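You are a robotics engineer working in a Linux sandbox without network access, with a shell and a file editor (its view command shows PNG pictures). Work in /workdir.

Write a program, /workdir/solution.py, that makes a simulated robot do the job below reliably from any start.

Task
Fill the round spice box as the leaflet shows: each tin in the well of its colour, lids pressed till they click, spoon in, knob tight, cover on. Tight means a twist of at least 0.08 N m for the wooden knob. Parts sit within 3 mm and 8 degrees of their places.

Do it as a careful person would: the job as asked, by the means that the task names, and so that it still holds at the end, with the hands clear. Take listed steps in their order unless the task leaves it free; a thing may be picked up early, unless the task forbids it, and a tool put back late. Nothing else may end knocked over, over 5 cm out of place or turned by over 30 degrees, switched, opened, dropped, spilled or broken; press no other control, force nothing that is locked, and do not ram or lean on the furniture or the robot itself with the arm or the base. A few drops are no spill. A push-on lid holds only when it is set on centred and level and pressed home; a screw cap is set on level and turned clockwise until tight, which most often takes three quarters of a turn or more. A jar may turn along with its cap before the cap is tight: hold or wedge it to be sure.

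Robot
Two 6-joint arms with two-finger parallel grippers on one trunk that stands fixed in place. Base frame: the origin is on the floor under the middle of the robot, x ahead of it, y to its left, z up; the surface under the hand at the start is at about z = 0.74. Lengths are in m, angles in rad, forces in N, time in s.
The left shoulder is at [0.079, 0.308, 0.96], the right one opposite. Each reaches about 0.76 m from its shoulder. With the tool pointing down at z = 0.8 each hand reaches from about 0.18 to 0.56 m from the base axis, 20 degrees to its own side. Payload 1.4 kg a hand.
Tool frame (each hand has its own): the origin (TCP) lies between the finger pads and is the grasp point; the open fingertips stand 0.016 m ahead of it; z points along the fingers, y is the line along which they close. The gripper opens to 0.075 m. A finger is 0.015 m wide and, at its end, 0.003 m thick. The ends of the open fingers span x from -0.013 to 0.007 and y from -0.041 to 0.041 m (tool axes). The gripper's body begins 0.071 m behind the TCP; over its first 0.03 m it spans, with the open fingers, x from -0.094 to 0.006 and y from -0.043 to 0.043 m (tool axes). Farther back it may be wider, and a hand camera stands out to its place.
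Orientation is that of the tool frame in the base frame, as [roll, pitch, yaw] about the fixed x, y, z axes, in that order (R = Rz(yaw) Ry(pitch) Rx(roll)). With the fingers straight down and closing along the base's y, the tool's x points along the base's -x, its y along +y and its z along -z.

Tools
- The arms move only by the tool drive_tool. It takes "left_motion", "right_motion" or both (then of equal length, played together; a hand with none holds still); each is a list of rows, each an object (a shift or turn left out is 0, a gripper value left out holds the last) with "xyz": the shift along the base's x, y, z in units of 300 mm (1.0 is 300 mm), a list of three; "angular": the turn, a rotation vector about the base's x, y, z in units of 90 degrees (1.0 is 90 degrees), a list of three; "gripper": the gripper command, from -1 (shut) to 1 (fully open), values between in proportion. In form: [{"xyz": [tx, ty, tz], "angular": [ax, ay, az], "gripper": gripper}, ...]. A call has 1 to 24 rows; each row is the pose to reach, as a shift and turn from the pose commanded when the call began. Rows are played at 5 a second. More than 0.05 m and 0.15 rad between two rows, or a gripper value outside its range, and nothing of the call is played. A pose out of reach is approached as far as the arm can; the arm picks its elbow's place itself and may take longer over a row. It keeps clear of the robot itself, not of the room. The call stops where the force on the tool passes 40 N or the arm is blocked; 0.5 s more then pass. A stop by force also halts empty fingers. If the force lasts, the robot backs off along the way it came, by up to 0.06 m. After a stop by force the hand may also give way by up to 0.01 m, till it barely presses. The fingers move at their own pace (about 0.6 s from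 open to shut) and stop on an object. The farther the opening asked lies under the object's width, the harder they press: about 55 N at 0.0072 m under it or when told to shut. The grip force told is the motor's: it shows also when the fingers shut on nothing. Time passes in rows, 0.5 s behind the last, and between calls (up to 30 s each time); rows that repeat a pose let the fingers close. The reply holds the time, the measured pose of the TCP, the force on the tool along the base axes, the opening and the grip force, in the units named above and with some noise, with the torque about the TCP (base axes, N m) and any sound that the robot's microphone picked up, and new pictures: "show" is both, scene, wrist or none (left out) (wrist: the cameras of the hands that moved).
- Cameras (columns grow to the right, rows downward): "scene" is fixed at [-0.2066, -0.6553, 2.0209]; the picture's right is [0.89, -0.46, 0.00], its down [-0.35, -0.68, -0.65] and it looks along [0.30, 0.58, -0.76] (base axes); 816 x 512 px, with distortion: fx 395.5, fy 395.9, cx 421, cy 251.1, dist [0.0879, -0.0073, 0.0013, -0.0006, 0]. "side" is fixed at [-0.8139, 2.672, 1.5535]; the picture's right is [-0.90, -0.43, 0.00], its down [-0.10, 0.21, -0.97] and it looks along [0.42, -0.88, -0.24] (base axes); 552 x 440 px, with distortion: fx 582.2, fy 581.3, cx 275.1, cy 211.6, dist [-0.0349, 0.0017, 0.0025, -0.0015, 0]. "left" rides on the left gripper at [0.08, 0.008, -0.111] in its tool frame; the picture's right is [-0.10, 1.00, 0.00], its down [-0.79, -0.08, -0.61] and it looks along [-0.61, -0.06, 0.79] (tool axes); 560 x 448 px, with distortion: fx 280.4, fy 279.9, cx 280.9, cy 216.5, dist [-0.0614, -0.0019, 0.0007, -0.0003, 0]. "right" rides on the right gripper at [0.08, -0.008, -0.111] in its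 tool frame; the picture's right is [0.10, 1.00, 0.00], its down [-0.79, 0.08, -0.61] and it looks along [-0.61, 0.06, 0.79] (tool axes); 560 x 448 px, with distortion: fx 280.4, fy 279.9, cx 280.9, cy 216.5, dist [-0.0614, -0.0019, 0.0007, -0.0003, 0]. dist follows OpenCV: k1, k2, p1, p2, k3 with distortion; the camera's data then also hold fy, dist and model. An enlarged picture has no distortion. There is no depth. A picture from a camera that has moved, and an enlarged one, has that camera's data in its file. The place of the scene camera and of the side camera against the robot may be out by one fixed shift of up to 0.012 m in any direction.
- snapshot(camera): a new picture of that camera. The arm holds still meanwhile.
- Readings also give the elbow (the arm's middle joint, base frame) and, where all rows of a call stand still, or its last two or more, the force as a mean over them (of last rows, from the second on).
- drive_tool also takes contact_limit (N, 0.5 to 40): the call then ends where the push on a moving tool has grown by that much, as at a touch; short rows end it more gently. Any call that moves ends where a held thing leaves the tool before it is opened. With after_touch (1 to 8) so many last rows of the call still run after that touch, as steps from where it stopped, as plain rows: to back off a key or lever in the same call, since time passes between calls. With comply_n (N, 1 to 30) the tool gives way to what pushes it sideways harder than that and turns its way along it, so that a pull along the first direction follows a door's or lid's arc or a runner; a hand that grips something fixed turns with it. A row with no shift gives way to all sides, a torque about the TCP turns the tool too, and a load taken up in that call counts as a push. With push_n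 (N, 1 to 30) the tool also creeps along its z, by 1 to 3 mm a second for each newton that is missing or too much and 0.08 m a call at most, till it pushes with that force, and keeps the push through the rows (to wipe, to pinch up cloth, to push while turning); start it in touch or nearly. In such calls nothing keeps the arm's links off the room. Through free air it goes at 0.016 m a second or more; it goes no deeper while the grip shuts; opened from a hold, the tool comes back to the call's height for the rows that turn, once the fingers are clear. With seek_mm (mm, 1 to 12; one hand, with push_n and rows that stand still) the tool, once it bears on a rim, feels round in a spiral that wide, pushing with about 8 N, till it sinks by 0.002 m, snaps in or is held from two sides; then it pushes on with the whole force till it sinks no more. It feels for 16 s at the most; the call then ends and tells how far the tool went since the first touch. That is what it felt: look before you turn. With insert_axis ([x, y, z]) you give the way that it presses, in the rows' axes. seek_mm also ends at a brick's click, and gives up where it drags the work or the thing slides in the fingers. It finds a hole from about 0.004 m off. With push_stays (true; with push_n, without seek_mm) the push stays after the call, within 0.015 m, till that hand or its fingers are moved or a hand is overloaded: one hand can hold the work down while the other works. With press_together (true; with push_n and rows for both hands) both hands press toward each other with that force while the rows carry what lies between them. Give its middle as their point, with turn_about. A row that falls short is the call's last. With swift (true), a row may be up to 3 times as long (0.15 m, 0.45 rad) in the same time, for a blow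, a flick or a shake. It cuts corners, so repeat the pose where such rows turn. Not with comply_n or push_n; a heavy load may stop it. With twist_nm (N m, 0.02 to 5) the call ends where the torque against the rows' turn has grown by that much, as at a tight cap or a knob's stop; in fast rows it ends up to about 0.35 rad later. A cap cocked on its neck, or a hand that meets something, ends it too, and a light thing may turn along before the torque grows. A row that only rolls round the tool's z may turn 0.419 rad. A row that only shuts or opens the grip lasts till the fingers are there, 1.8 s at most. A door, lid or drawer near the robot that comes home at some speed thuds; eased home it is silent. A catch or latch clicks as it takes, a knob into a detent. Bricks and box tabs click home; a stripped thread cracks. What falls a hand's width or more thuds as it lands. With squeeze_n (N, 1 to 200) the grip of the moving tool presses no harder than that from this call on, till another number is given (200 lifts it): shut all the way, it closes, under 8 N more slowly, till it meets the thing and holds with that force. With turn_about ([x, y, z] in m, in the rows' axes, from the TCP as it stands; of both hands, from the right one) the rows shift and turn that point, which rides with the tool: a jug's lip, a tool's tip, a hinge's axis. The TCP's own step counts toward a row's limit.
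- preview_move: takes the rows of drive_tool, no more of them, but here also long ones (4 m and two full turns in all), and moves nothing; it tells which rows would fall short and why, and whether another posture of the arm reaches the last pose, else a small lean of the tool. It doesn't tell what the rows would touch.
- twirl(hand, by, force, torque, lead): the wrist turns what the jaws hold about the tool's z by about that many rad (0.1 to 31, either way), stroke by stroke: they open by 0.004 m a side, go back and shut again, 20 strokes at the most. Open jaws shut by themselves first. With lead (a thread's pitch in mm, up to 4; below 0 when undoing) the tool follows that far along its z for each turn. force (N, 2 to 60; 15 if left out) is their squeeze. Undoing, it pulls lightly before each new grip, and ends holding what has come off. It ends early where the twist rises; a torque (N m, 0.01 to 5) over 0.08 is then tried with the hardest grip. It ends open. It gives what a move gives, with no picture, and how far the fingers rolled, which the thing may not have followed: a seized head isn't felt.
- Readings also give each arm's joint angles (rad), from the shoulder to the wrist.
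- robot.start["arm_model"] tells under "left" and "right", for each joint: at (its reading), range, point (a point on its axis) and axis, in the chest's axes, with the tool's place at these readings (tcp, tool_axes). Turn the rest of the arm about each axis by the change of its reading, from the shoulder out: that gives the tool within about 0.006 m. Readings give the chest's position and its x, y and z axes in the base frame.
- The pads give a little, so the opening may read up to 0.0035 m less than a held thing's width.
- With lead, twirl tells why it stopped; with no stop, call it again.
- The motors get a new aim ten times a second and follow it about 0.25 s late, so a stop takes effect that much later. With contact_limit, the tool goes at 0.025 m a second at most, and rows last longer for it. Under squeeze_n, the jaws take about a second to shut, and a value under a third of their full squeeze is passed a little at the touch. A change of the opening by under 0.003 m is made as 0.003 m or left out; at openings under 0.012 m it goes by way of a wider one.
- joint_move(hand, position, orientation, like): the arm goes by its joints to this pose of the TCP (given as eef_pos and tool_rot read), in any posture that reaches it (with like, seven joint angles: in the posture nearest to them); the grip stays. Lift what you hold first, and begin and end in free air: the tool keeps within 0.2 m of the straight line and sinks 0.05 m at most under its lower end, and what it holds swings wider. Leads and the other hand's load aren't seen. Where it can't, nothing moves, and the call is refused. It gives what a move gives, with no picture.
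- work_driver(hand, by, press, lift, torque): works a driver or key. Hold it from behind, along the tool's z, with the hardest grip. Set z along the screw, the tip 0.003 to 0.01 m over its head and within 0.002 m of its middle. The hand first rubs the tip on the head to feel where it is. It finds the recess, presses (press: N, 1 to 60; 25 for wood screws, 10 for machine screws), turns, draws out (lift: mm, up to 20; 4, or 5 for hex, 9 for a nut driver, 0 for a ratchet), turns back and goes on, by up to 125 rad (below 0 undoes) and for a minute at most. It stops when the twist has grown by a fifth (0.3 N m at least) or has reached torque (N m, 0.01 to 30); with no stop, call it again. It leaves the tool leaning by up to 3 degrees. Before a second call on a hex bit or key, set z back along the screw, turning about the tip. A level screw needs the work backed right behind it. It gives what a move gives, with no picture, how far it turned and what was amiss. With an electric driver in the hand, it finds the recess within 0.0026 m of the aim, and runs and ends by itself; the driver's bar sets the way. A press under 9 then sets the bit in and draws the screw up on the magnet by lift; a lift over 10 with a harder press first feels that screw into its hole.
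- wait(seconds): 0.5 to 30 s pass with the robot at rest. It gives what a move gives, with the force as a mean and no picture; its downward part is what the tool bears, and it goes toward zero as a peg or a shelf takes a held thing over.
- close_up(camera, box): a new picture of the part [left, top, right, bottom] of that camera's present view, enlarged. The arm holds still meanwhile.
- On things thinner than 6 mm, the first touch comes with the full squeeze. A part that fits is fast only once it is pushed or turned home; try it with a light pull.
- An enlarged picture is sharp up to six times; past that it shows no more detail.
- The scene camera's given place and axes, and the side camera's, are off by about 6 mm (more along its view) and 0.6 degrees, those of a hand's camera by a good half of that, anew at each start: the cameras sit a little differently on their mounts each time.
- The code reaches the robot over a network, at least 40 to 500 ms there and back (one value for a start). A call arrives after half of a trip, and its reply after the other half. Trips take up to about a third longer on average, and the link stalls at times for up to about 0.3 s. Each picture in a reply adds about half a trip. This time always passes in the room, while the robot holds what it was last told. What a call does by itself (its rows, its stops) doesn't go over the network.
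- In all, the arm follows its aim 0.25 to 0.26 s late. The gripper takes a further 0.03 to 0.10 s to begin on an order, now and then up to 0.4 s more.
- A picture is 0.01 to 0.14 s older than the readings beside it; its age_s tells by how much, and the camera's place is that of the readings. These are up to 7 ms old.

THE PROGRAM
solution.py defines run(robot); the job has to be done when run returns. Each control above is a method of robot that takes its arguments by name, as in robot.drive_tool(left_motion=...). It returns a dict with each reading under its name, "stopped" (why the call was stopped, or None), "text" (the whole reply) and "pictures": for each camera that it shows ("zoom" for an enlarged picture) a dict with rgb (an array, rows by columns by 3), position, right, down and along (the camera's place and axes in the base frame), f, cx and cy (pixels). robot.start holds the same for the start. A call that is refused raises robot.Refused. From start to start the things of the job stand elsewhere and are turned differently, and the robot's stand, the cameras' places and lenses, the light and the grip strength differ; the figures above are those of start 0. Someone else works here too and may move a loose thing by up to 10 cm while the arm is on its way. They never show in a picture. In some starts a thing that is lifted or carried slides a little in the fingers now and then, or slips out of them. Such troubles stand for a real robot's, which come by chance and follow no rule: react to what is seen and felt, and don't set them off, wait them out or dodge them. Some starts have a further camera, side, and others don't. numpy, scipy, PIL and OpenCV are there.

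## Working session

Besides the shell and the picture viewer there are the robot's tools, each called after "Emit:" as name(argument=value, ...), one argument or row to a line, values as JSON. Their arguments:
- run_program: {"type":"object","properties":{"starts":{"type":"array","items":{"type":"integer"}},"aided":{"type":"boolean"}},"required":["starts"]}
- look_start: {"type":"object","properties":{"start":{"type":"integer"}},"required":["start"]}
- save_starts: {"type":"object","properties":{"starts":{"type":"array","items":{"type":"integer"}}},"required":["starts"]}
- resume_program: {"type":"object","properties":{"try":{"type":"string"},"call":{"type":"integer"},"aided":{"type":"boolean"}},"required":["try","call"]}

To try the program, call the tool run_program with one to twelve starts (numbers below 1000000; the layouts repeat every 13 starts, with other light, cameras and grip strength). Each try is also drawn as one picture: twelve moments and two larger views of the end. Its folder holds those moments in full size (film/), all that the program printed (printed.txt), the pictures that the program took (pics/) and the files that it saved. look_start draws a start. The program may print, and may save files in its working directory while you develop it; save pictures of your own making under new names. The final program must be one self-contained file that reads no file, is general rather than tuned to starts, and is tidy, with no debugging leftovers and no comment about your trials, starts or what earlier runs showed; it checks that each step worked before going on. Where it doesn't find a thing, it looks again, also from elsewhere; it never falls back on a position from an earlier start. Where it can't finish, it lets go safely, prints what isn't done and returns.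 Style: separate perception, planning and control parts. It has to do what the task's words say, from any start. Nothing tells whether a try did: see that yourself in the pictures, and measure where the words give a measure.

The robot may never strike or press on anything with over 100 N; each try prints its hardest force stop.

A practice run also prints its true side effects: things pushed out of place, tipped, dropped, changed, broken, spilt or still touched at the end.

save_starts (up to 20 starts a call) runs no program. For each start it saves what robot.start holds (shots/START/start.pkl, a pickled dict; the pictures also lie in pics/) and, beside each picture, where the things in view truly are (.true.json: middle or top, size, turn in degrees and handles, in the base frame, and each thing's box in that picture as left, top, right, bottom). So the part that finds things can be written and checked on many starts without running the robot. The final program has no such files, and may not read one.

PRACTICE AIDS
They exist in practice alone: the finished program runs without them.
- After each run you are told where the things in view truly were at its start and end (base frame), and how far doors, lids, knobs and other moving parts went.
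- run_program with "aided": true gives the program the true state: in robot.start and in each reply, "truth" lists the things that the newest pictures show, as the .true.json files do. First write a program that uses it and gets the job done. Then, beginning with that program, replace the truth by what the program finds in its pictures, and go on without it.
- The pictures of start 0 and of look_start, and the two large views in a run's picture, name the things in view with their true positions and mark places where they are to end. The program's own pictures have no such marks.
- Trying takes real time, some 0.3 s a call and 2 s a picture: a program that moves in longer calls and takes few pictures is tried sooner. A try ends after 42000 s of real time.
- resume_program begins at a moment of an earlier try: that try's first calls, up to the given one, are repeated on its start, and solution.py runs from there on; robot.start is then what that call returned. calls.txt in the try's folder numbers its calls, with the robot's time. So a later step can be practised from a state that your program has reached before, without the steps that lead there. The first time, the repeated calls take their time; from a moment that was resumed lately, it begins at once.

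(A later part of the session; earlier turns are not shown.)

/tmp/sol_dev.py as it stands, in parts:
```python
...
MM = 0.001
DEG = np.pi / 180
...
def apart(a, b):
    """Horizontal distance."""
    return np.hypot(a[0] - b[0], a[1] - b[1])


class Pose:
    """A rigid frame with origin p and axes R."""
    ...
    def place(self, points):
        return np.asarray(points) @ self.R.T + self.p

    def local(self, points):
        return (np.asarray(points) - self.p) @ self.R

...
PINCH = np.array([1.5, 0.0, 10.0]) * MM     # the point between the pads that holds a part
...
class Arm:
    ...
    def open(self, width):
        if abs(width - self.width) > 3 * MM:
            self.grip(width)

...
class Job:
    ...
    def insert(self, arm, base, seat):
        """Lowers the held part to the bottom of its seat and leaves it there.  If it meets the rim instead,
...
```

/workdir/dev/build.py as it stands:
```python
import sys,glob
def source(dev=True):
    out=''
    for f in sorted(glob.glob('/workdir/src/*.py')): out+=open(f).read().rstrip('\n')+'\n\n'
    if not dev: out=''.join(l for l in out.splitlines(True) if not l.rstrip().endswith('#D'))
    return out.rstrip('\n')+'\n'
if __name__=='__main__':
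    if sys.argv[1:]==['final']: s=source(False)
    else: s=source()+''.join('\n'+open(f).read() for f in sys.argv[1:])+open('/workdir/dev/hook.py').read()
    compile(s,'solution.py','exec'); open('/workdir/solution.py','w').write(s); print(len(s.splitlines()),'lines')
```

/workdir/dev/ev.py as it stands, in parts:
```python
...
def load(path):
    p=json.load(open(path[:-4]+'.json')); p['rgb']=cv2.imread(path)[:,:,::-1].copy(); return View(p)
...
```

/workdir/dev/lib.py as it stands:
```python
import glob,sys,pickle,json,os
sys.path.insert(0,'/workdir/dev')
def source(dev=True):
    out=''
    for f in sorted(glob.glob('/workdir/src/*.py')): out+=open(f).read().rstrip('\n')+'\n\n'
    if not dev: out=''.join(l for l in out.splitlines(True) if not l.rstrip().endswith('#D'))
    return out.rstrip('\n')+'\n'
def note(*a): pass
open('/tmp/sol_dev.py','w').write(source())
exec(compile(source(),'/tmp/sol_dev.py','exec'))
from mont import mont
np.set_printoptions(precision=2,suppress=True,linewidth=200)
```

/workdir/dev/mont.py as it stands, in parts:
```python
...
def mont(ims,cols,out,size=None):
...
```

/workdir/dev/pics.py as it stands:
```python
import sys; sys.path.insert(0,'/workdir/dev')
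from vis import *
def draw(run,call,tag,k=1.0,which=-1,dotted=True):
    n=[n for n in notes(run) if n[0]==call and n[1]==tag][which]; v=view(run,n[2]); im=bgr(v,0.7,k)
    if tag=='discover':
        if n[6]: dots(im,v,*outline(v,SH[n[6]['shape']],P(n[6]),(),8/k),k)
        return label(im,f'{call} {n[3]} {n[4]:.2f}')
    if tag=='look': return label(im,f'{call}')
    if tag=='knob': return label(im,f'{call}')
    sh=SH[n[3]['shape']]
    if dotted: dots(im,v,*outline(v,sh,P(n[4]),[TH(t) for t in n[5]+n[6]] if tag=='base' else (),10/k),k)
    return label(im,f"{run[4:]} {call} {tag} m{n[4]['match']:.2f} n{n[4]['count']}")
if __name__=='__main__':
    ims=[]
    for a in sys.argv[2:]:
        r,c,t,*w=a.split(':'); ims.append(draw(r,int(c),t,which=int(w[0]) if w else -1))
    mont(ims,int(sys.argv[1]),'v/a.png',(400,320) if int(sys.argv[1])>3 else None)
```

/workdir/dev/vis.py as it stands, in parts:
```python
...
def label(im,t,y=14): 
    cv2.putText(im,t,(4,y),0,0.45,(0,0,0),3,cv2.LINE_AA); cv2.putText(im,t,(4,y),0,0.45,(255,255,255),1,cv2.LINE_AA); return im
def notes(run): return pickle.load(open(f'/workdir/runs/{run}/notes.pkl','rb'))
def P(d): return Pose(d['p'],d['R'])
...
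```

View /workdir/v/a.png

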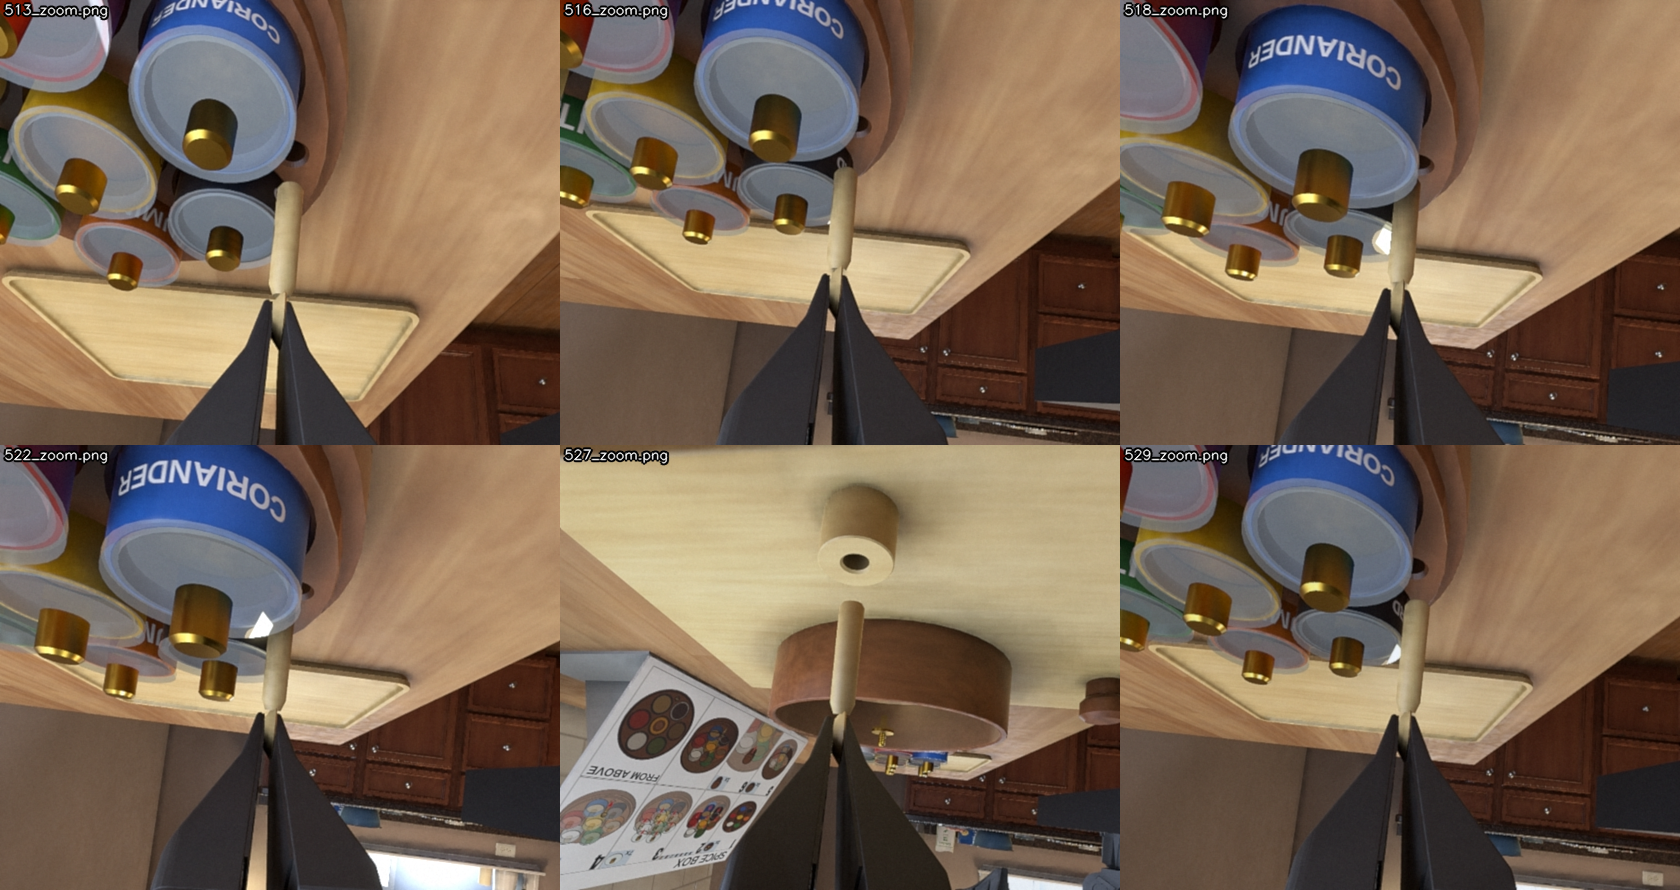

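```bash
cd /workdir && cat src/20_fit.py; grep -n "^SPOON\|^HOLDER" -A7 src/10_shapes.py
```

```text
# ======================================================================================
# Perception
# ======================================================================================

class View:
    """A picture, with the pose of its camera (x right, y down, z along)."""

    def __init__(self, picture, pose, tool=None, width=OPEN):
        self.picture, self.pose, self.tool, self.width = picture, pose, tool, width
        self.rgb = picture["rgb"]
        self.focal = np.array([picture["f"], picture.get("fy", picture["f"])])
        self.centre = np.array([picture["cx"], picture["cy"]])
        self.lens = np.array(picture.get("dist", np.zeros(5)), float)
        self.size = np.array(self.rgb.shape[1::-1])
        self.blurred = {}

    def pixels(self, points):
        seen = self.pose.local(points).astype(np.asarray(points).dtype)
        depth = np.maximum(seen[..., 2], 1e-3)
        x, y = seen[..., 0] / depth, seen[..., 1] / depth
        if self.lens.any():
            k1, k2, p1, p2, _ = self.lens.tolist()
            r2 = np.minimum(x * x + y * y, 2.5)
            gain = 1 + r2 * (k1 + k2 * r2) + 2 * p1 * y + 2 * p2 * x
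            x, y = x * gain + p2 * r2, y * gain + p1 * r2
        (fx, fy), (cx, cy) = self.focal.tolist(), self.centre.tolist()
        return np.stack([x * fx + cx, y * fy + cy], -1)

    def inside(self, points, border=4):
        pixels = self.pixels(points)
        return np.all((pixels > border) & (pixels < self.size - 1 - border), -1)

    def scale(self, point):
        """Pixels per metre at that point."""
        return self.focal[0] / max(self.pose.local(point)[2], 0.03)

    def shows(self, points, others=()):
        """Which points are in the picture, and hidden neither by the robot nor by others."""
        shown = self.inside(points)
        if others and shown.any():
            tubes = np.vstack([thing.tubes(thing.shape.solids) for thing in others])
            shown[shown] = ~behind_tubes(points[shown], self.pose.p, tubes, 0.0)
        if self.tool is not None and shown.any():
            shown[shown] = ~behind_hulls(self.tool.local(points[shown]), self.tool.local(self.pose.p),
                                         gripper_hulls(round(self.width, 3)))
            shown &= ~behind_hulls(points, self.pose.p, [STAND], -10 * MM)
        return shown

    def rays(self, pixels):
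        optics = np.array([[self.focal[0], 0, self.centre[0]], [0, self.focal[1], self.centre[1]],
                           [0, 0, 1]])
        flat = cv2.undistortPoints(np.reshape(pixels, (-1, 1, 2)).astype(float), optics, self.lens)
        return np.c_[flat[:, 0], np.ones(len(flat))] @ self.pose.R.T

    @cached_property
    def gripper_mask(self):
        """The pixels that show the gripper."""
        columns, rows = self.size // 4
        pixels = np.stack(np.meshgrid(np.arange(columns), np.arange(rows)), -1) * 4 + 1.5
        eye = self.tool.local(self.pose.p)
        hidden = behind_hulls(eye + self.rays(pixels) @ self.tool.R, eye,
                              gripper_hulls(round(self.width, 3)), 1.2 * MM)
        return cv2.resize(hidden.reshape(rows, columns).astype(np.uint8), tuple(self.size)) > 0

    def colours(self, points):
        return sample(cv2.GaussianBlur(self.rgb, (0, 0), 1.0), self.pixels(points)[None])[0] + 1.0

    @cached_property
    def warmth(self):
        """How far from white each pixel is; not a number on the gripper."""
        smooth = cv2.GaussianBlur(self.rgb.astype(np.float32), (0, 0), 1.0)
        return np.where(self.gripper_mask, np.nan, 1 - smooth.min(2) / (smooth.max(2) + 20))

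    def probe(self, image, points):
        """An image's values at rows of points; not a number outside the picture."""
        pixels = self.pixels(points).astype(np.float32)
        return cv2.remap(image, pixels, None, cv2.INTER_NEAREST, borderValue=np.nan)

    @cached_property
    def tone(self):
        """The picture on a scale where the grain is about even."""
        return cv2.GaussianBlur(16 * np.sqrt(self.rgb.astype(np.float32) + 4), (0, 0), 0.8)

    @cached_property
    def slopes(self):
        smooth = cv2.GaussianBlur(self.tone, (0, 0), 0.6)
        gx, gy = (cv2.Sobel(smooth, -1, *order, scale=1 / 8) for order in ((1, 0), (0, 1)))
        return (gx * gx - gy * gy).sum(2), 2 * (gx * gy).sum(2)

    @cached_property
    def grain(self):
        """The slope of tone that a plain surface shows."""
        return max(0.3, float(np.sqrt(np.percentile(np.hypot(*self.slopes), 40))))

    def edge_map(self, blur):
        """Edges of even strength, as harmonics of their direction, blurred by so many pixels."""
        if not self.blurred:
            power = np.hypot(*self.slopes) + 1e-9
            weight = power / (cv2.dilate(power, np.ones((5, 5))) + (2.5 * self.grain) ** 2)
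            if self.tool is not None:
                weight *= ~self.gripper_mask
            self.blurred[0] = weight[..., None] * harmonics(*(s / power for s in self.slopes))
        if blur not in self.blurred:
            self.blurred[blur] = cv2.GaussianBlur(self.blurred[0], (0, 0), blur) * math.hypot(1, blur)
        return self.blurred[blur]


def harmonics(cos2, sin2):
    return np.stack([cos2, sin2, 0.8 * (cos2 * cos2 - sin2 * sin2), 1.6 * cos2 * sin2], -1)


def sample(image, pixels):
    return cv2.remap(image, np.asarray(pixels, np.float32), None, cv2.INTER_LINEAR)


def behind_tubes(points, eye, tubes, slack):
    """Which points are hidden from the eye by upright tubes, these made thinner by slack."""
    ray = (eye - points)[:, None]
    start = points[:, None, :2] - tubes[:, :2]
    rise = np.where(np.abs(ray[..., 2]) < 1e-9, 1e-9, ray[..., 2])
    ends = [(z - points[:, 2:]) / rise for z in (tubes[:, 4] + slack, tubes[:, 5] - slack)]
    run = (ray[..., :2] ** 2).sum(-1) + 1e-12
    nearest = -(start * ray[..., :2]).sum(-1) / run
    miss = (start ** 2).sum(-1) - nearest ** 2 * run
    outer = np.sqrt(np.maximum((tubes[:, 3] - slack) ** 2 - miss, 0) / run)
    inner = np.sqrt(np.maximum((tubes[:, 2] + slack) ** 2 * (tubes[:, 2] > 0) - miss, 0) / run)
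    enter = np.maximum(np.maximum(np.minimum(*ends), nearest - outer), 0)
    leave = np.minimum(np.minimum(np.maximum(*ends), nearest + outer), 1)
    return ((enter < leave) & ((enter < nearest - inner) | (leave > nearest + inner))).any(1)


def behind_hulls(points, eye, hulls, margin=0.7 * MM):
    """Which points are hidden from the eye by convex bodies, these grown by the margin."""
    hidden = np.zeros(len(points), bool)
    for planes in hulls:
        rate = (eye - points) @ planes[:, :3].T + 1e-12
        crossing = (margin - planes[:, 3] - points @ planes[:, :3].T) / rate
        hidden |= (np.where(rate < 0, crossing, 0).max(1).clip(0)
                   < np.where(rate > 0, crossing, 1).min(1))
    return hidden


def outline(view, shape, pose, others=(), pitch=6):
    """The edges of a shape that the view shows: points so many pixels apart, and directions."""
    eye = pose.local(view.pose.p)
    points, along = shape.edges(eye, pitch / view.scale(pose.p))
    keep = ~behind_tubes(points, eye, shape.solids, 0.35 * MM)
    points, along = pose.place(points[keep]), along[keep] @ pose.R.T
    keep = view.shows(points, others)
    return points[keep], along[keep]


def edge_normals(view, points, along):
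    step = view.pixels(points + 1e-4 * along) - view.pixels(points)
    step /= np.linalg.norm(step, axis=1, keepdims=True) + 1e-12
    return np.c_[step[:, 1], -step[:, 0]]


def support(view, placings, normals, blur, all_round=False):
    """How well each placing (a set of points) of an outline lies on the picture's edges.  If all round,
    edges along the outline's main direction are not enough."""
    wanted = harmonics(normals[:, 0] ** 2 - normals[:, 1] ** 2, 2 * normals[:, 0] * normals[:, 1])
    found = sample(view.edge_map(blur), view.pixels(placings.astype(np.float32)))
    weights = [wanted / len(wanted)]
    if all_round:
        across = wanted[:, :2] @ wanted[:, :2].mean(0) < 0
        weights.append(1.6 * wanted * across[:, None] / max(across.sum(), 1))
    return (found.reshape(len(found), -1) @ np.float32(weights).reshape(len(weights), -1).T).min(1)


def nearest_edges(view, points, normals, span):
    """How far along its normal each point is from an edge (pixels), and how clear that edge is."""
    steps = np.arange(-span - 1.5, span + 1.6, 0.5)
    across = view.pixels(points)[:, None] + steps[:, None] * normals[:, None]
    beside = np.c_[-normals[:, 1], normals[:, 0]][:, None]
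    profile = sum(sample(view.tone, across + k * beside) for k in (-3, -1.5, 0, 1.5, 3)) / 5
    slope = np.linalg.norm(profile[:, 3:-1] - profile[:, 1:-3], axis=2)
    before, here, after = slope[:, :-2], slope[:, 1:-1], slope[:, 2:]
    place = steps[3:-3] + 0.25 * (before - after) / np.minimum(before - 2 * here + after, -1e-6)
    clear = ((here >= before) & (here > after)) * here ** 2 / (here ** 2 + (2 * view.grain) ** 2)
    best = np.arange(len(points)), np.argmax(clear / (1 + (steps[3:-3] / span) ** 2), 1)
    return np.clip(place[best], -span, span), clear[best]


def leeway(shift, rotation=0.0, axes=np.eye(3)):
    """How far a pose may be off (one standard deviation) along and about the given axes."""
    spread = np.zeros((6, 6))
    spread[:3, :3], spread[3:, 3:] = axes * shift, axes * rotation
    return spread


@dataclass
class Fit:
    pose: Pose
    match: float = 0.0      # share of the outline that lies on edges
    count: int = 0          # points of the outline that are in view

    @property
    def weight(self):
        return self.match * self.count ** 0.3


def fit_outline(view, edges_at, guess, spread, pivot):
    """The pose near the guess whose outline, edges_at(pose), best fits the picture."""
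    random = np.random.default_rng(0)

    def posed(u):
        step = spread @ u
        return Pose(pivot + step[:3] + turn(step[3:]) @ (guess.p - pivot), turn(step[3:]) @ guess.R)

    def linear(u):
        """The outline at u, its normals, and how its points move with u in space and in pixels."""
        points, along = edges_at(posed(u))
        if len(points) < 12:
            raise Unseen
        normals = edge_normals(view, points, along)
        lever = points - pivot - spread[:3] @ u
        moves = spread[:3].T[:, None] + np.cross(spread[3:].T[:, None], lever)
        rates = ((view.pixels(points + 0.01 * moves) - view.pixels(points)) * normals).sum(-1).T
        return points, normals, moves, 100 * rates

    def search(blurs):
        """A cloud of unlike poses, narrowed down on ever sharper edge maps."""
        best, cloud = np.zeros(6), None
        for blur in blurs:
            points, normals, moves, rates = linear(best)
            strength, modes = np.linalg.eigh(rates.T @ rates / len(rates))
            if cloud is None and math.sqrt(strength[-1]) < blur / 2 and blur > 1:
                continue
            some = random.permutation(len(points))[:200]
            stride = modes / np.sqrt(strength / (0.8 * blur) ** 2 + 3)
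            for grain in (0.8 * blur, 0.5 * blur):
                if cloud is None:
                    trial = 1.4 * random.normal(size=(2500, 6))
                else:
                    trial = np.vstack([cloud, np.repeat(cloud, 14, 0)
                                       + random.normal(size=(14 * len(cloud), 6)) @ stride.T])
                placings = points[some] + np.tensordot(trial - best, moves[:, some], 1)
                score = support(view, placings, normals[some], blur) - 0.004 * (trial ** 2).sum(1)
                trial = trial[np.argsort(-score)[:1000]]
                cells = np.round(trial @ modes * np.sqrt(np.abs(strength)) / grain)
                cloud = trial[np.sort(np.unique(cells, axis=0, return_index=True)[1])[:50]]
            best = cloud[0]
        return best

    def refine(u):
        for span in (3, 2, 1.5):
            points, normals, _, rates = linear(u)
            offset, clear = nearest_edges(view, points, normals, span)
            step = np.zeros(6)
            for width in (span, 0.6 * span, 0.9):
                weight = clear / (1 + ((offset - rates @ step) / width) ** 2) ** 2
                normal = rates.T @ (rates * weight[:, None]) + np.eye(6)
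                step = np.linalg.solve(normal, rates.T @ (weight * offset) - u)
            u = u + step
        return Fit(posed(u), np.mean(clear * (np.abs(offset - rates @ step) < 1.0)), len(points))

    fits = [Fit(guess)]
    for blurs in (8, 4, 2, 1), (2, 1), ():
        with suppress(Unseen):
            fits.append(refine(search(blurs)))
    return max(fits, key=lambda fit: fit.weight)


class Unseen(Exception):
    """Too little of an outline is in view."""


def without_spin(spread, axis):
    return np.vstack([spread[:3], spread[3:] - np.outer(axis, axis @ spread[3:])])


def fit_shape(view, shape, guess, spread, others=()):
    if not shape.has_yaw:
        spread = without_spin(spread, guess.axis)
    return fit_outline(view, lambda pose: outline(view, shape, pose, others), guess, spread,
                       guess.place(shape.height / 2 * UP))


def fit_assembly(view, base, parts, guess, spread, others=()):
    """Fits a base as one body with the parts that are fitted to it."""
    members = [Thing(thing.shape, guess @ base.pose.inverse() @ thing.pose) for thing in (base, *parts)]
    pieces = [outline(view, thing.shape, thing.pose, [*others, *(set(members) - {thing})])
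              for thing in members]
    points, along = (np.vstack(piece) for piece in zip(*pieces))
    points, along = guess.local(points), along @ guess.R
    if not base.shape.has_yaw:
        spread = without_spin(spread, guess.axis)
    return fit_outline(view, lambda pose: (pose.place(points), along @ pose.R.T), guess, spread,
                       guess.place(base.shape.height * UP))


def fit_fingers(view, width):
    """Where the open fingers are, in a view whose own frame is the tool's."""
    points, along = [], []
    for a, b in zip(FINGER_OUTLINE, FINGER_OUTLINE[1:]):
        length = np.linalg.norm(b - a)
        shares = np.linspace(0.15, 0.85, 4 + int(length / (1.5 * MM)))[:, None]
        for mirror in ((1, 1, 1), (1, -1, 1)):
            points.append((a + shares * (b - a) + (0, width / 2, 0)) * mirror)
            along.append(np.tile((b - a) / length * mirror, (len(shares), 1)))
    points, along = np.vstack(points), np.vstack(along)
    return fit_outline(view, lambda pose: (pose.place(points), along), Pose(),
                       leeway(3.5 * MM, 0.15 * DEG), np.zeros(3))
76:SPOON_HOLE = (-75.5, 0.0)
77-
78-BOX = Shape(
79-    "box",
80-    solids=[(0, 0, 0, 94.5, 0, 6), (0, 0, 84, 95, 0, 22), (0, 0, 85, 88.5, 0, 29.7),
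81-            (*SPOON_HOLE, 5.5, 12, 0, 29)]
82-    + [(*w, 25.5, 32, 0, 28.5) for w in WELLS] + [(*w, 27, 31, 0, 30) for w in WELLS],
83-    rings=[(0, 0, 94.4, 0), (0, 0, 94.8, 21.9), (0, 0, 88.55, 21.95), (0, 0, 88.45, 29.65),
--
111:HOLDER = Shape(
112-    "spoon holder",
113-    solids=[(0, 0, 5.3, 15, 0, 19.8), (0, 0, 0, 4, 0, 42)],
114-    rings=[(0, 0, 15, 0), (0, 0, 14.7, 19.9), (0, 0, 5.2, 19.6)],
115-    walls=[(0, 0, 15, 0, 20)])
116:SPOON = Shape(
117-    "spoon",
118-    solids=[(0, 0, 0, 4.5, 0, 40)], clear=[(0, 0, 0, 8, 40, 59)],
119-    rings=[(0, 0, 4.2, 0.3)], walls=[(0, 0, 4.53, 1, 37)],
120-    ovals=[(8.1, 10.2, 1.1, 49), (5, 6.5, -2.5, 49)], has_yaw=True)
121:SPOON_END = Shape("spoon's end", solids=[(0, 0, 0, 4.5, 0, 40)], rings=[(0, 0, 4.2, 0.3)],
122-                  walls=[(0, 0, 4.53, 1, 18)])
123-PARTS = {COVER: 1, TIN: 7, HOLDER: 1, KNOB: 1, LID: 7}    # what is to be found, large things first
124-
125-# The leaflet is a sheet that leans back on a stand: its corners, and the planes that bound it all.
126-SHEET = table([(0, -211, 0), (0, 211, 0), (150, 211, 260), (150, -211, 260)], 3)
127-LEAFLET = np.array([(-0.866, 0, 0.5, 0), (0, 1, 0, -0.211), (0, -1, 0, -0.211), (1, 0, 0, -0.15)])
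128-
--
132:SPOON_SEAT = Pose(np.r_[SPOON_HOLE, 6] * MM, turn(90 * DEG * UP))
133:HOLDER_SEAT = Pose(R=SPOON_SEAT.R)
134-KNOB_SEAT = Pose(51 * MM * UP)
135-COVER_SEAT = Pose(22 * MM * UP)
136-
137-
138-@dataclass(eq=False)
139-class Thing:
140-    """A part and where it is believed to be."""
```

```bash
cd /workdir && python dev/build.py
```

```text
2335 lines
```

Emit:
run_program(
  starts=[204,210],
)

```text
start 204: the program ran to its end; ended at 951 s after 505 calls; force stops 0; side effects: spice spoon is still touched; picture: runs/043_start204/film.png
truly, at the start (base frame, m): round spice box middle [0.482, 0.093, 0.755], turned -93.0 degrees; turmeric tin middle [0.508, 0.467, 0.765], turned -90.0 degrees; chili tin middle [0.654, 0.575, 0.761], turned -132.0 degrees; salt tin middle [0.58, 0.414, 0.765], turned -113.0 degrees; mint tin middle [0.421, 0.471, 0.765], turned -8.0 degrees; cumin tin middle [0.736, 0.34, 0.761], turned -4.0 degrees; mustard tin middle [0.508, 0.385, 0.765], turned -90.0 degrees; coriander tin middle [0.6, 0.284, 0.765], turned 27.0 degrees; spice spoon middle [0.489, -0.33, 0.777], turned -90.0 degrees; glazed box cover middle [0.483, -0.156, 0.779], turned 170.0 degrees; clear lid middle [0.393, 0.315, 0.755], turned -18.0 degrees; clear lid middle [0.509, 0.295, 0.755], turned 116.0 degrees; clear lid middle [0.504, 0.58, 0.751], turned 12.0 degrees; clear lid middle [0.352, 0.385, 0.755], turned -90.0 degrees; clear lid middle [0.33, 0.224, 0.751], turned -76.0 degrees; clear lid middle [0.305, -0.233, 0.759], turned 23.0 degrees
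truly, at the end (base frame, m): round spice box middle [0.481, 0.092, 0.755], turned -93.0 degrees; turmeric tin middle [0.482, 0.093, 0.767], turned -130.0 degrees; chili tin middle [0.479, 0.034, 0.767], turned 92.0 degrees; salt tin middle [0.529, 0.061, 0.767], turned -174.0 degrees; mint tin middle [0.534, 0.119, 0.767], turned -51.0 degrees; cumin tin middle [0.485, 0.15, 0.767], turned -42.0 degrees; mustard tin middle [0.433, 0.124, 0.767], turned -101.0 degrees; coriander tin middle [0.429, 0.066, 0.767], turned -5.0 degrees; spice spoon middle [0.492, -0.32, 0.797], turned -105.0 degrees; glazed box cover middle [0.483, -0.156, 0.779], turned 170.0 degrees; clear lid middle [0.485, 0.15, 0.794], turned -40.0 degrees; clear lid middle [0.529, 0.061, 0.794], turned 92.0 degrees; clear lid middle [0.429, 0.066, 0.794], turned -50.0 degrees; clear lid middle [0.433, 0.124, 0.794], turned -140.0 degrees; clear lid middle [0.534, 0.119, 0.794], turned -86.0 degrees; clear lid middle [0.479, 0.034, 0.794], turned 15.0 degrees
Trouble: the lid is not where it was.
Trouble: the spoon is not seen in the hand.
Trouble: the spoon is not seen in the hand.
Trouble while recovering: the spoon is not seen in the hand.
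Trouble: the spoon is not seen in the hand.
Trouble: the spoon is not seen in the hand.
Trouble while recovering: the spoon is not seen in the hand.
Trouble: the spoon is not seen in the hand.
Trouble: the spoon is not seen in the hand.
Trouble while recovering: the spoon is not seen in the hand.
Trouble: the spoon is not seen in the hand.
Trouble: the spoon is not seen in the hand.
Trouble while recovering: the spoon is not seen in the hand.
Trouble while clearing the hands: the spoon is not seen in the hand.
Trouble while clearing the hands: the spoon is not seen in the hand.
Trouble while clearing the hands: the spoon is not seen in the hand.
Not done: the spoon, the knob, the cover.
calls 505 real s 1399 cpu 126

start 210: the program ran to its end; ended at 1194 s after 635 calls; force stops 0; side effects: none; picture: runs/043_start210/film.png
truly, at the start (base frame, m): round spice box middle [0.531, -0.094, 0.755], turned -113.0 degrees; turmeric tin middle [0.558, 0.317, 0.765], turned -90.0 degrees; chili tin middle [0.473, 0.249, 0.765], turned 98.0 degrees; salt tin middle [0.601, 0.397, 0.761], turned -24.0 degrees; mint tin middle [0.558, 0.153, 0.765], turned -90.0 degrees; cumin tin middle [0.434, 0.463, 0.761], turned 145.0 degrees; mustard tin middle [0.558, 0.235, 0.765], turned -90.0 degrees; coriander tin middle [0.638, 0.177, 0.765], turned 22.0 degrees; spice spoon middle [0.539, -0.48, 0.777], turned -90.0 degrees; glazed box cover middle [0.579, -0.345, 0.779], turned -90.0 degrees; clear lid middle [0.387, 0.335, 0.755], turned -67.0 degrees; clear lid middle [0.352, -0.124, 0.751], turned -84.0 degrees; clear lid middle [0.351, -0.015, 0.751], turned 26.0 degrees; clear lid middle [0.331, 0.199, 0.753], turned -167.0 degrees; clear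 lid middle [0.482, 0.158, 0.755], turned 109.0 degrees; clear lid middle [0.364, -0.337, 0.759], turned 130.0 degrees
truly, at the end (base frame, m): round spice box middle [0.531, -0.094, 0.755], turned -113.0 degrees; turmeric tin middle [0.531, -0.094, 0.767], turned -134.0 degrees; chili tin middle [0.509, -0.148, 0.767], turned 63.0 degrees; salt tin middle [0.566, -0.14, 0.767], turned -16.0 degrees; mint tin middle [0.588, -0.086, 0.767], turned -124.0 degrees; cumin tin middle [0.552, -0.04, 0.767], turned 52.0 degrees; mustard tin middle [0.496, -0.048, 0.767], turned -100.0 degrees; coriander tin middle [0.473, -0.102, 0.767], turned -18.0 degrees; spice spoon middle [0.461, -0.065, 0.775], turned -114.0 degrees; glazed box cover middle [0.531, -0.094, 0.793], turned -148.0 degrees; clear lid middle [0.473, -0.102, 0.794], turned -119.0 degrees; clear lid middle [0.531, -0.094, 0.794], turned -83.0 degrees; clear lid middle [0.588, -0.086, 0.794], turned 4.0 degrees; clear lid middle [0.509, -0.148, 0.794], turned 152.0 degrees; clear lid middle [0.566, -0.14, 0.794], turned 78.0 degrees; clear lid middle [0.552, -0.04, 0.794], turned 169.0 degrees
The spice box is filled and covered.
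calls 635 real s 1837 cpu 134
```

```bash
cd /workdir && python dev/log.py 043_start204 385 450 plan,inspect,gripped,held,base,trouble,dipped,rim; cat dev/spoons.py; python - <<'E'
import sys; sys.path.insert(0,'/workdir/dev')
from vis import *
for d in sorted(glob.glob('/workdir/runs/0[34]*')):
    run=os.path.basename(d)
    if run[:3] not in('032','033','035','038','041','043'): continue
    N=notes(run); p=[n for n in N if n[1]=='plan' and n[2]['shape']=='spoon']; h=[n for n in N if n[1]=='held' and n[3]['shape']=='spoon']
    if p: print(int(run.split('start')[1])%13,run,[(n[3],round(n[4])) for n in p],' '.join('%.2f'%n[4]['match'] for n in h[:9]))
E
```

```text
387 gripped left w 13.2 pinch at [ 0.2 -0.6 17.9] q [35. 63. 56. 46.  1.  5.]
390 held lid m 0.73 n 251 d [ 1.2 -0.6  1.3] lean [-0.4 -0.8]
390 base box m 0.49 n 1964 d [-1.7  0.8 -0.9] lean [-0.  -0.1]
392 held lid m 0.73 n 264 d [-0.1  0.1  0.1] lean [-0.3 -0.4]
392 base box m 0.52 n 1743 d [1.5 1.6 0.1] lean [-0.1 -0.2]
394 held lid m 0.74 n 278 d [ 0. -0. -0.] lean [0.1 0.3]
394 base box m 0.53 n 1733 d [ 0.2 -0.7  0.7] lean [-0.2 -0.2]
396 held lid m 0.73 n 267 d [-0. -0. -0.] lean [-0.3 -0.4]
396 base box m 0.52 n 1755 d [-0.1  0.1  0.2] lean [-0.2 -0.2]
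398 held lid m 0.73 n 272 d [-0.  0.  0.] lean [-0.   0.1]
398 base box m 0.52 n 1748 d [-0.7 -1.7 -0.1] lean [-0.2 -0.2]
399 dipped [-1.5  1.1  1.2]
406 base box m 0.54 n 2039 d [ 0.7 -0.2  0.9] lean [-0.2 -0.5]
406 plan spoon [ 503.8 -320.1  745.5] right 22 None
410 inspect spoon holder m 0.87 n 84 d [-3.9  5.3 -2.9] lean [2. 0.]
410 inspect spoon m 0.80 n 63 d [ 0.2 -0.1  0.1] lean [ 0.  -0.1]
412 gripped right w 3.6 pinch at [ 1.   0.  51.2] q [ -5.  46.  80.  56. -22. -97.]
415 held spoon m 1.00 n 0 d [-2.4  0.1  0. ] lean [0.1 1.9]
415 base box m 0.64 n 1888 d [ 0.7  0.  -0.2] lean [ 0.2 -0.3]
417 held spoon m 1.00 n 0 d [0.1 0.4 0. ] lean [ 0.4 -0.4]
417 base box m 0.64 n 1868 d [-1.5  2.8  0.9] lean [ 0.3 -0.3]
419 held spoon m 1.00 n 0 d [ 0.1 -0.1 -0. ] lean [ 0.7 -0. ]
419 base box m 0.65 n 1781 d [ 0.8 -0.  -0.7] lean [ 0.4 -0.3]
420 dipped [-2.5 -0.2 20.7]
423 held spoon m 0.94 n 0 d [-0.1  0.1  0. ] lean [ 3.7 -1.6]
423 base box m 0.66 n 1740 d [ 1.8 -1.2 -0.6] lean [ 0.3 -0.3]
423 rim -6.0 [20.3 -0.7  9.7]
426 held spoon m 0.20 n 0 d [ 0.   1.3 -0.2] lean [1.3 0.3]
426 trouble the spoon is not seen in the hand
431 held spoon m 0.24 n 0 d [-0.1 -0.5  0.1] lean [-0.5  0.2]
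431 trouble the spoon is not seen in the hand
436 held spoon m 0.09 n 0 d [-0.3  0.7 -0.1] lean [2.7 0.1]
436 trouble the spoon is not seen in the hand
438 held spoon m 0.30 n 0 d [-0.1 -3.   0.5] lean [-3.9  0.1]
438 trouble the spoon is not seen in the hand
443 held spoon m 0.16 n 0 d [-0.7  0.9 -0.1] lean [1.  0.9]
443 trouble the spoon is not seen in the hand
448 held spoon m 0.12 n 0 d [-0.9  0.7 -0.1] lean [2.8 1.1]
448 trouble the spoon is not seen in the hand
450 held spoon m 0.26 n 0 d [ 2.5 -2.5  0.5] lean [-3.4 -3.5]
450 trouble the spoon is not seen in the hand
import sys; sys.path.insert(0,'/workdir/dev')
from vis import *
np.set_printoptions(precision=1,suppress=True,linewidth=200)
kind=sys.argv[2] if sys.argv[2:] else 'spoon'; SEAT={'spoon':SPOON_SEAT,'cover':COVER_SEAT}[kind]
for run in sorted(os.listdir('/workdir/runs')):
    if run<sys.argv[1] or not os.path.exists(f'/workdir/runs/{run}/notes.pkl'): continue
    N=notes(run); C=calls(run); held=None
    for i,n in enumerate(N):
        if n[1]=='held': held=n
        if n[1]=='gripped': g=n
        if n[1]=='base': base=n
        if n[1]=='calibrate': offs=n[5]
        if n[1]=='dipped' and held[3]['shape']==kind:
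            h=g[2]; tool=Pose(*held[2]['tool']); ih=tool.inverse()@P(held[4]); seat=P(base[4])@SEAT
            ih0=P(g[4]).inverse()@P(g[5])
            fr=Pose(seat.p,turn((heading(tool.R[:,1])-np.pi/2)*UP)); fr=Pose(seat.p,turn(turn_between(UP,seat.axis))@fr.R)
            def at(c):
                t=forward(h,inverse(h,tool_pose(C[c][4],h))+offs[h][0])@ih; return fr.local(t.p)/MM,(t.axis@fr.R)[:2]/DEG
            s=next((m for m in N[i:] if m[1]=='seated'),None)
            print(run[2:].replace('start',''),'tilt %2.0f'%(180-tool.lean/DEG),'pre',fr.local(held[4]['p'])/MM,'dip',at(n[0])[0],'in',*at(n[0]+1),'m %.2f'%s[4]['match'] if s else '')
0 032_start143 [('right', 8)] 0.67 0.92 0.77 0.84
1 032_start144 [('right', 8)] 0.73 0.81 0.81
2 032_start145 [('right', 0)] 0.84 0.78 0.81
3 032_start146 [('right', 8)] 0.73 0.85
4 032_start147 [('right', 8)] 0.84 0.87 0.91
5 032_start148 [('right', 8), ('left', 8)] 0.46 0.64 0.61 0.68 0.57 0.58 0.63 0.56 0.54
6 032_start149 [('right', 8)] 0.78 0.88 0.87 0.82
9 032_start152 [('right', 22)] 0.81 0.76 0.80 0.81 0.75 0.81 0.83
7 033_start150 [('right', 15)] 1.00 1.00 1.00 1.00 1.00
8 033_start151 [('right', 8)] 1.00 1.00 1.00
10 033_start153 [('right', 8)] 1.00 1.00 1.00
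11 033_start154 [('right', 0)] 1.00 1.00 1.00
12 033_start155 [('right', 0), ('left', 15), ('right', -30), ('right', 0), ('right', 8), ('left', 22)] 1.00 1.00 1.00
2 033_start158 [('right', 0)] 0.99 1.00 1.00 1.00
5 033_start161 [('right', 15)] 1.00 0.90 1.00 1.00 0.87
5 033_start174 [('right', 15)] 1.00 1.00 1.00
6 035_start175 [('right', 8)] 1.00 1.00 1.00
7 035_start176 [('right', 15)] 1.00 1.00 1.00 1.00 1.00 1.00 1.00 1.00 1.00
8 035_start177 [('right', 8)] 1.00 1.00 1.00 1.00 1.00 1.00 1.00
10 035_start179 [('right', 0)] 1.00 1.00
11 035_start180 [('right', 0)] 1.00 1.00
12 035_start181 [('right', 0)] 1.00 1.00 1.00 1.00 1.00
2 035_start184 [('right', 0)] 1.00 1.00 1.00
4 035_start186 [('right', 8)] 1.00 1.00 1.00
5 038_start187 [('right', 8)] 1.00 1.00 1.00 1.00 1.00 1.00 1.00 1.00 1.00
6 038_start188 [('right', 8)] 1.00 1.00
7 038_start189 [('right', 15)] 1.00 1.00 1.00
8 038_start190 [('right', 8)] 1.00 1.00 1.00
9 038_start191 [('right', 22)] 1.00 1.00 1.00 1.00
10 038_start192 [('right', 8)] 1.00 1.00 1.00 1.00
11 038_start193 [('right', 8)] 1.00 1.00 1.00 1.00
12 038_start194 [('right', 0)] 1.00 1.00 1.00
0 041_start195 [('right', 8)] 1.00 1.00 1.00
1 041_start196 [('right', 8)] 1.00 1.00 1.00
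2 041_start197 [('right', 8)] 1.00 1.00 1.00 1.00
3 041_start198 [('right', 8)] 0.94 0.93 0.99
4 041_start199 [('right', 8)] 1.00 1.00 1.00
5 041_start200 [('right', 8)] 1.00 1.00 1.00
6 041_start201 [('right', 8)] 1.00 1.00
7 041_start202 [('right', 15)] 1.00 1.00 1.00 1.00
9 043_start204 [('right', 22)] 1.00 1.00 1.00 0.94 0.20 0.24 0.09 0.30 0.16
2 043_start210 [('right', 8)] 1.00 1.00 1.00 1.00 1.00 1.00 1.00 1.00 1.00
```

```bash
cd /workdir && python dev/pics.py 3 043_start204:415:held 043_start204:417:held 043_start204:419:held 043_start204:423:held 043_start204:426:held 043_start204:436:held; python dev/log.py 043_start204 412 426 follow,correct,jog,dipped; python dev/spoons.py 038
```

```text
413 follow r [ 0.08  0.24 -0.11  0.14 -0.09  0.02] [ 1 -1 -1  1 -1 -1] [-0.5  0.9 -1.2]
414 follow r [ 0.39 -0.55  0.18  0.1   0.03 -0.32] [ 1 -1  1 -1  1  1] [-2.6  2.1  4. ]
416 follow r [ 0.08  0.24 -0.81  0.71  0.25  0.03] [ 1 -1  1 -1  1  1] [0.2 0.3 1.4]
417 correct right [-1.6  2.3  0.   0.4 -0.3  0.2]
418 jog [ 0.    0.    0.   -0.15 -0.69  0.  ] -> [-0.1   0.14  0.59 -0.67 -0.73 -0.1 ]
419 correct right [-0.1  0.5  0.  -0.1 -0.4  0.1]
420 follow r [-0.16 -0.32 -0.19  0.2  -0.03 -0.05] [0 1 0 0 0 0] [ 1.6 -0.3  3.7]
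420 dipped [-2.5 -0.2 20.7]
421 follow r [ 0.6  -1.25 -0.56 -1.53 -0.71  0.16] [ 1  1  1 -1  1  0] [ 2.1 14.4 15.7]
424 follow r [-0.03 -0.01 -0.75  0.14 -0.08 -0.07] [ 0 -1 -1  1  0  0] [2.  2.2 4. ]
425 follow r [-0.18  0.04  0.82  0.01  0.03 -0.14] [-1  1  1 -1  1  1] [-1.  -4.  -4.6]
8_187 tilt  7 pre [ 2.8 -0.8 28.9] dip [-1.1  0.7 19.2] in [-0.3 -0.4  0.4] [-0.1  0. ] m 0.88
8_188 tilt 12 pre [ 0.7 -0.7 27.5] dip [ 0.2  0.6 18.1] in [ 0.9 -0.5 -1.4] [ 0.  -0.1] m 0.60
8_189 tilt 14 pre [ 1.2 -0.6 26.3] dip [ 0.2  1.5 20.2] in [ 0.5 -0.3 -0.2] [-0.1  0.2] m 0.75
8_190 tilt  8 pre [ 2.  -1.9 30. ] dip [-0.6  1.3 17.7] in [-0.4 -0.4  0.6] [-0.  -0.2] m 0.73
8_191 tilt 22 pre [ 1.9 -1.2 30.8] dip [-0.8  0.9 20.4] in [ 1.9 -1.  -1.9] [-0.2  0.2] m 0.73
8_192 tilt  9 pre [ 0.4 -1.3 26.2] dip [-1.6  0.5 19.3] in [-0.3  1.2 -2. ] [-0.  -0.5] m 0.66
8_193 tilt  8 pre [ 0.6 -2.4 28.7] dip [-1.1  1.  20.6] in [-0.1 -0.4 -1.6] [-0.2 -0.1] m 0.76
8_194 tilt  2 pre [ 1.9 -2.4 29.4] dip [-0.4  1.4 18.6] in [ 0.3  0.  -0.6] [ 0.1 -0.3] m 0.72
1_195 tilt  9 pre [ 1.7 -1.5 28.3] dip [-0.5  0.2 20.5] in [ 0.3 -0.2 -0.6] [-0.2 -0.2] m 0.66
1_196 tilt  9 pre [ 2.8 -1.7 30.1] dip [-0.1  1.2 19.1] in [ 0.5 -0.  -1.3] [-0.  -0.1] m 0.67
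1_197 tilt 11 pre [ 1.7 -0.9 28.5] dip [-0.3  1.1 19.9] in [ 2.5 -0.2 -2. ] [-0.6 -0.5] m 0.80
1_198 tilt  9 pre [ 2.6 -1.6 30.4] dip [ 0.1  1.1 18.7] in [ 0.4  0.9 -1.3] [-0.1 -0.3] m 0.71
1_199 tilt  9 pre [ 2.3 -2.3 30.6] dip [-0.3  1.  19.9] in [-0.4  0.4 -0.4] [ 0.2 -0.2] m 0.75
1_200 tilt  8 pre [ 2.1  0.1 28.1] dip [ 0.1  0.8 22.7] in [ 0.1 -0.7  1.3] [-0.1 -0.3] m 0.75
1_201 tilt 12 pre [ 0.4 -0.3 25.9] dip [-0.4  1.3 18. ] in [ 0.3  0.6 -1. ] [ 0.1 -0.1] m 0.59
1_202 tilt 15 pre [ 1.6 -2.4 32.3] dip [ 0.5  0.9 18.8] in [ 1.   0.5 -0.5] [-0.3 -0.3] m 0.70
3_204 tilt 22 pre [ 0.2 -0.7 26.6] dip [-2.5 -0.3 20.7] in [17.8 -3.  12.8] [-3.   1.5] 
3_204 tilt 52 pre [ 13.9 -76.7  24.3] dip [ 14.1 -73.9  18.1] in [ 24.9 -75.1  15. ] [-4.3 -0.4] 
3_210 tilt  9 pre [ 0.7 -0.7 28. ] dip [-1.8  1.7 20.3] in [-0.1  1.2 19.6] [-0.1 -0.1] m 0.64
3_210 tilt 12 pre [ 0.4 -0.3 26.3] dip [-1.   0.9 21.3] in [ 0.6  0.3 -1.3] [-0.2  0. ] m 0.64
```

View /workdir/v/a.png

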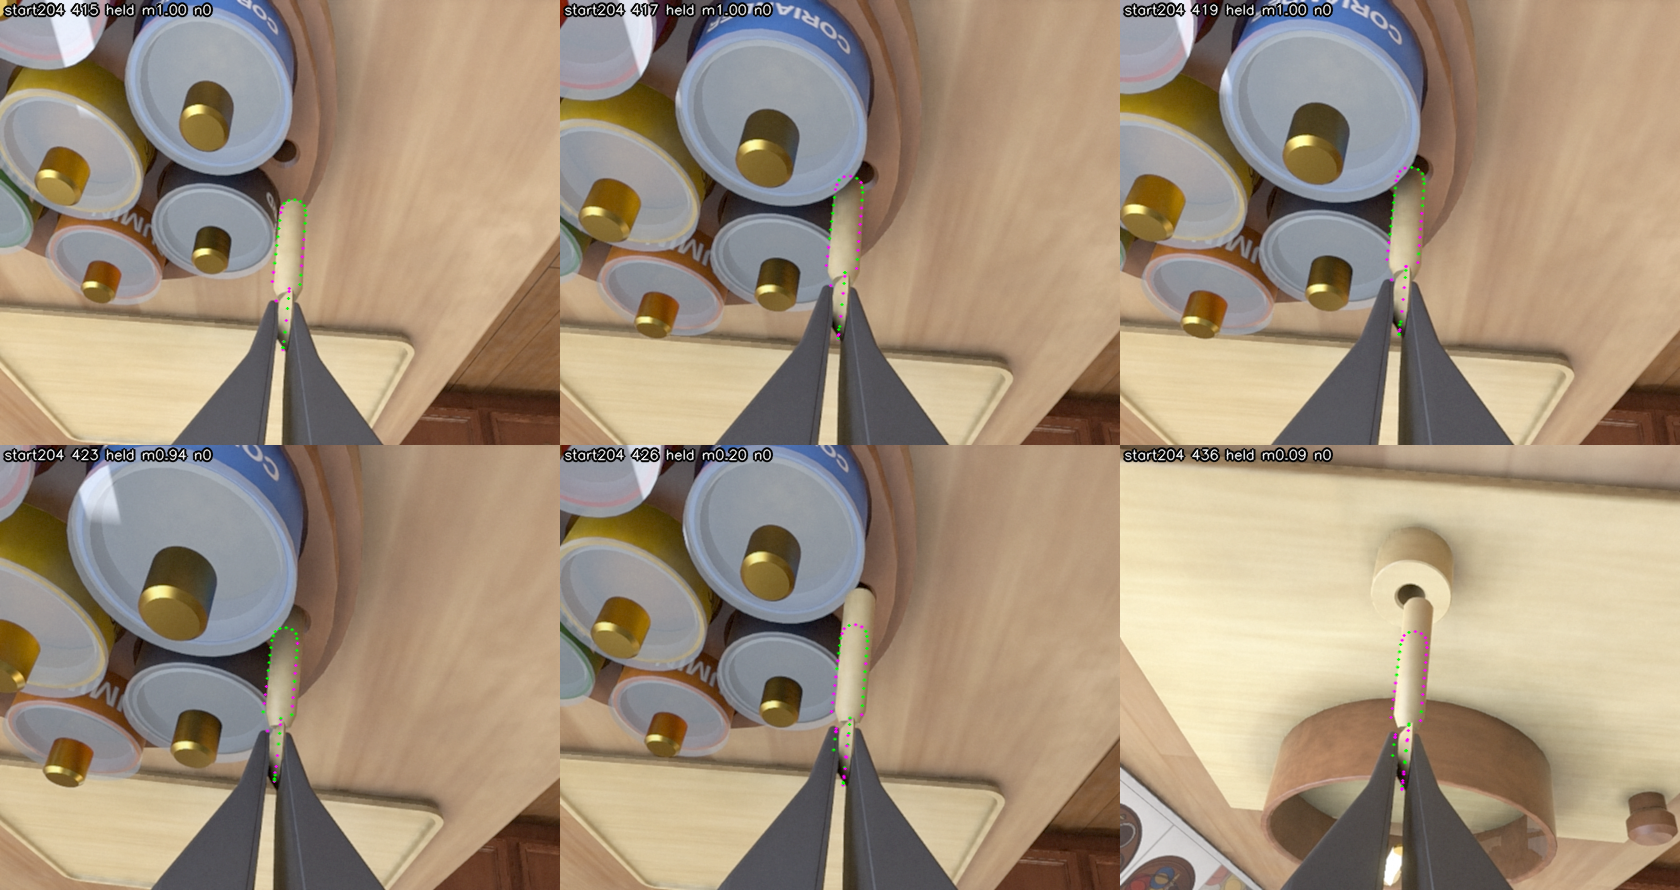

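```bash
cd /workdir && python - <<'E'
import sys; sys.path.insert(0,'/workdir/dev')
from vis import *
np.set_printoptions(precision=1,suppress=True,linewidth=200)
W=[]
for d in sorted(glob.glob('/workdir/runs/0[234]*')):
    run=os.path.basename(d)
    if run[:3]<'029' or not os.path.exists(d+'/notes.pkl'): continue
    N=notes(run)
    for i,n in enumerate(N):
        if n[1]=='held': h=n
        if n[1]=='follow': f=n
        if n[1]=='dipped': dp=n
        if n[1]=='gripped' and n[5]['shape']=='spoon': W.append((round(n[3]/MM,1),*(P(n[5]).local(P(n[4]).place(PINCH))/MM).round(1)))
        if n[1]=='rim': print(run,n[0],h[3]['shape'],'tilt %.0f'%(180-Pose(*h[2]['tool']).lean/DEG),'dip',dp[2],'err',f[6],'gap %.1f'%n[2],n[3])
W=np.array(W); print(len(W),W.min(0),W.mean(0),W.max(0),W.std(0))
fs=sorted(glob.glob('runs/042_start210/pics/*.json'),key=lambda f:int(os.path.basename(f).split('_')[0]))
sel=[]
for f in fs[60:]:
    p=json.load(open(f))
    if 'position' in p and p['position'][2]<1.0 and apart(np.array(p['position'])+0.2*np.array(p['along']),(0.539,-0.48))<0.06: sel.append(f)
print([os.path.basename(f) for f in sel])
mont([label(cv2.imread(f[:-4]+'png'),os.path.basename(f)) for f in sel[:3]],3,'v/a.png',None)
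E
```

```text
035_start176 474 spoon tilt 4 dip [-2.2  4.4 21.4] err [-3.5 -3.  23.6] gap 4.1 [-0.3  0.6 27.6]
035_start184 267 tin tilt 34 dip [ 2.1 -0.6 23.7] err [ 0.8 -1.2 24.6] gap -0.9 [ 1.9 -1.3 22.6]
036_start176 109 spoon tilt 19 dip [ 0.7  3.6 19.3] err [-2.  -0.2 21.1] gap -3.4 [ 0.3  2.7 20.1]
036_start5 132 spoon tilt 12 dip [-1.6  0.6 20.2] err [-0.5 -1.  23.7] gap -2.1 [-1.   0.6 21.4]
041_start198 163 tin tilt 35 dip [ 0.3 -0.2 21. ] err [ 1.  -2.  22.4] gap -2.9 [-1.2  1.  20.6]
043_start204 423 spoon tilt 26 dip [-2.5 -0.2 20.7] err [ 2.1 14.4 15.7] gap -6.0 [20.3 -0.7  9.7]
043_start210 433 spoon tilt 9 dip [-1.7  1.7 20.3] err [-1.2  0.  22.6] gap -2.5 [-0.1  0.3 21. ]
69 [ 0.  -5.5 -9.6 49.9] [ 3.3 -0.4 -1.2 52.5] [ 3.7  1.7  0.7 62.8] [0.8 1.  1.8 2. ]
['487_zoom.json', '495_zoom.json']
```

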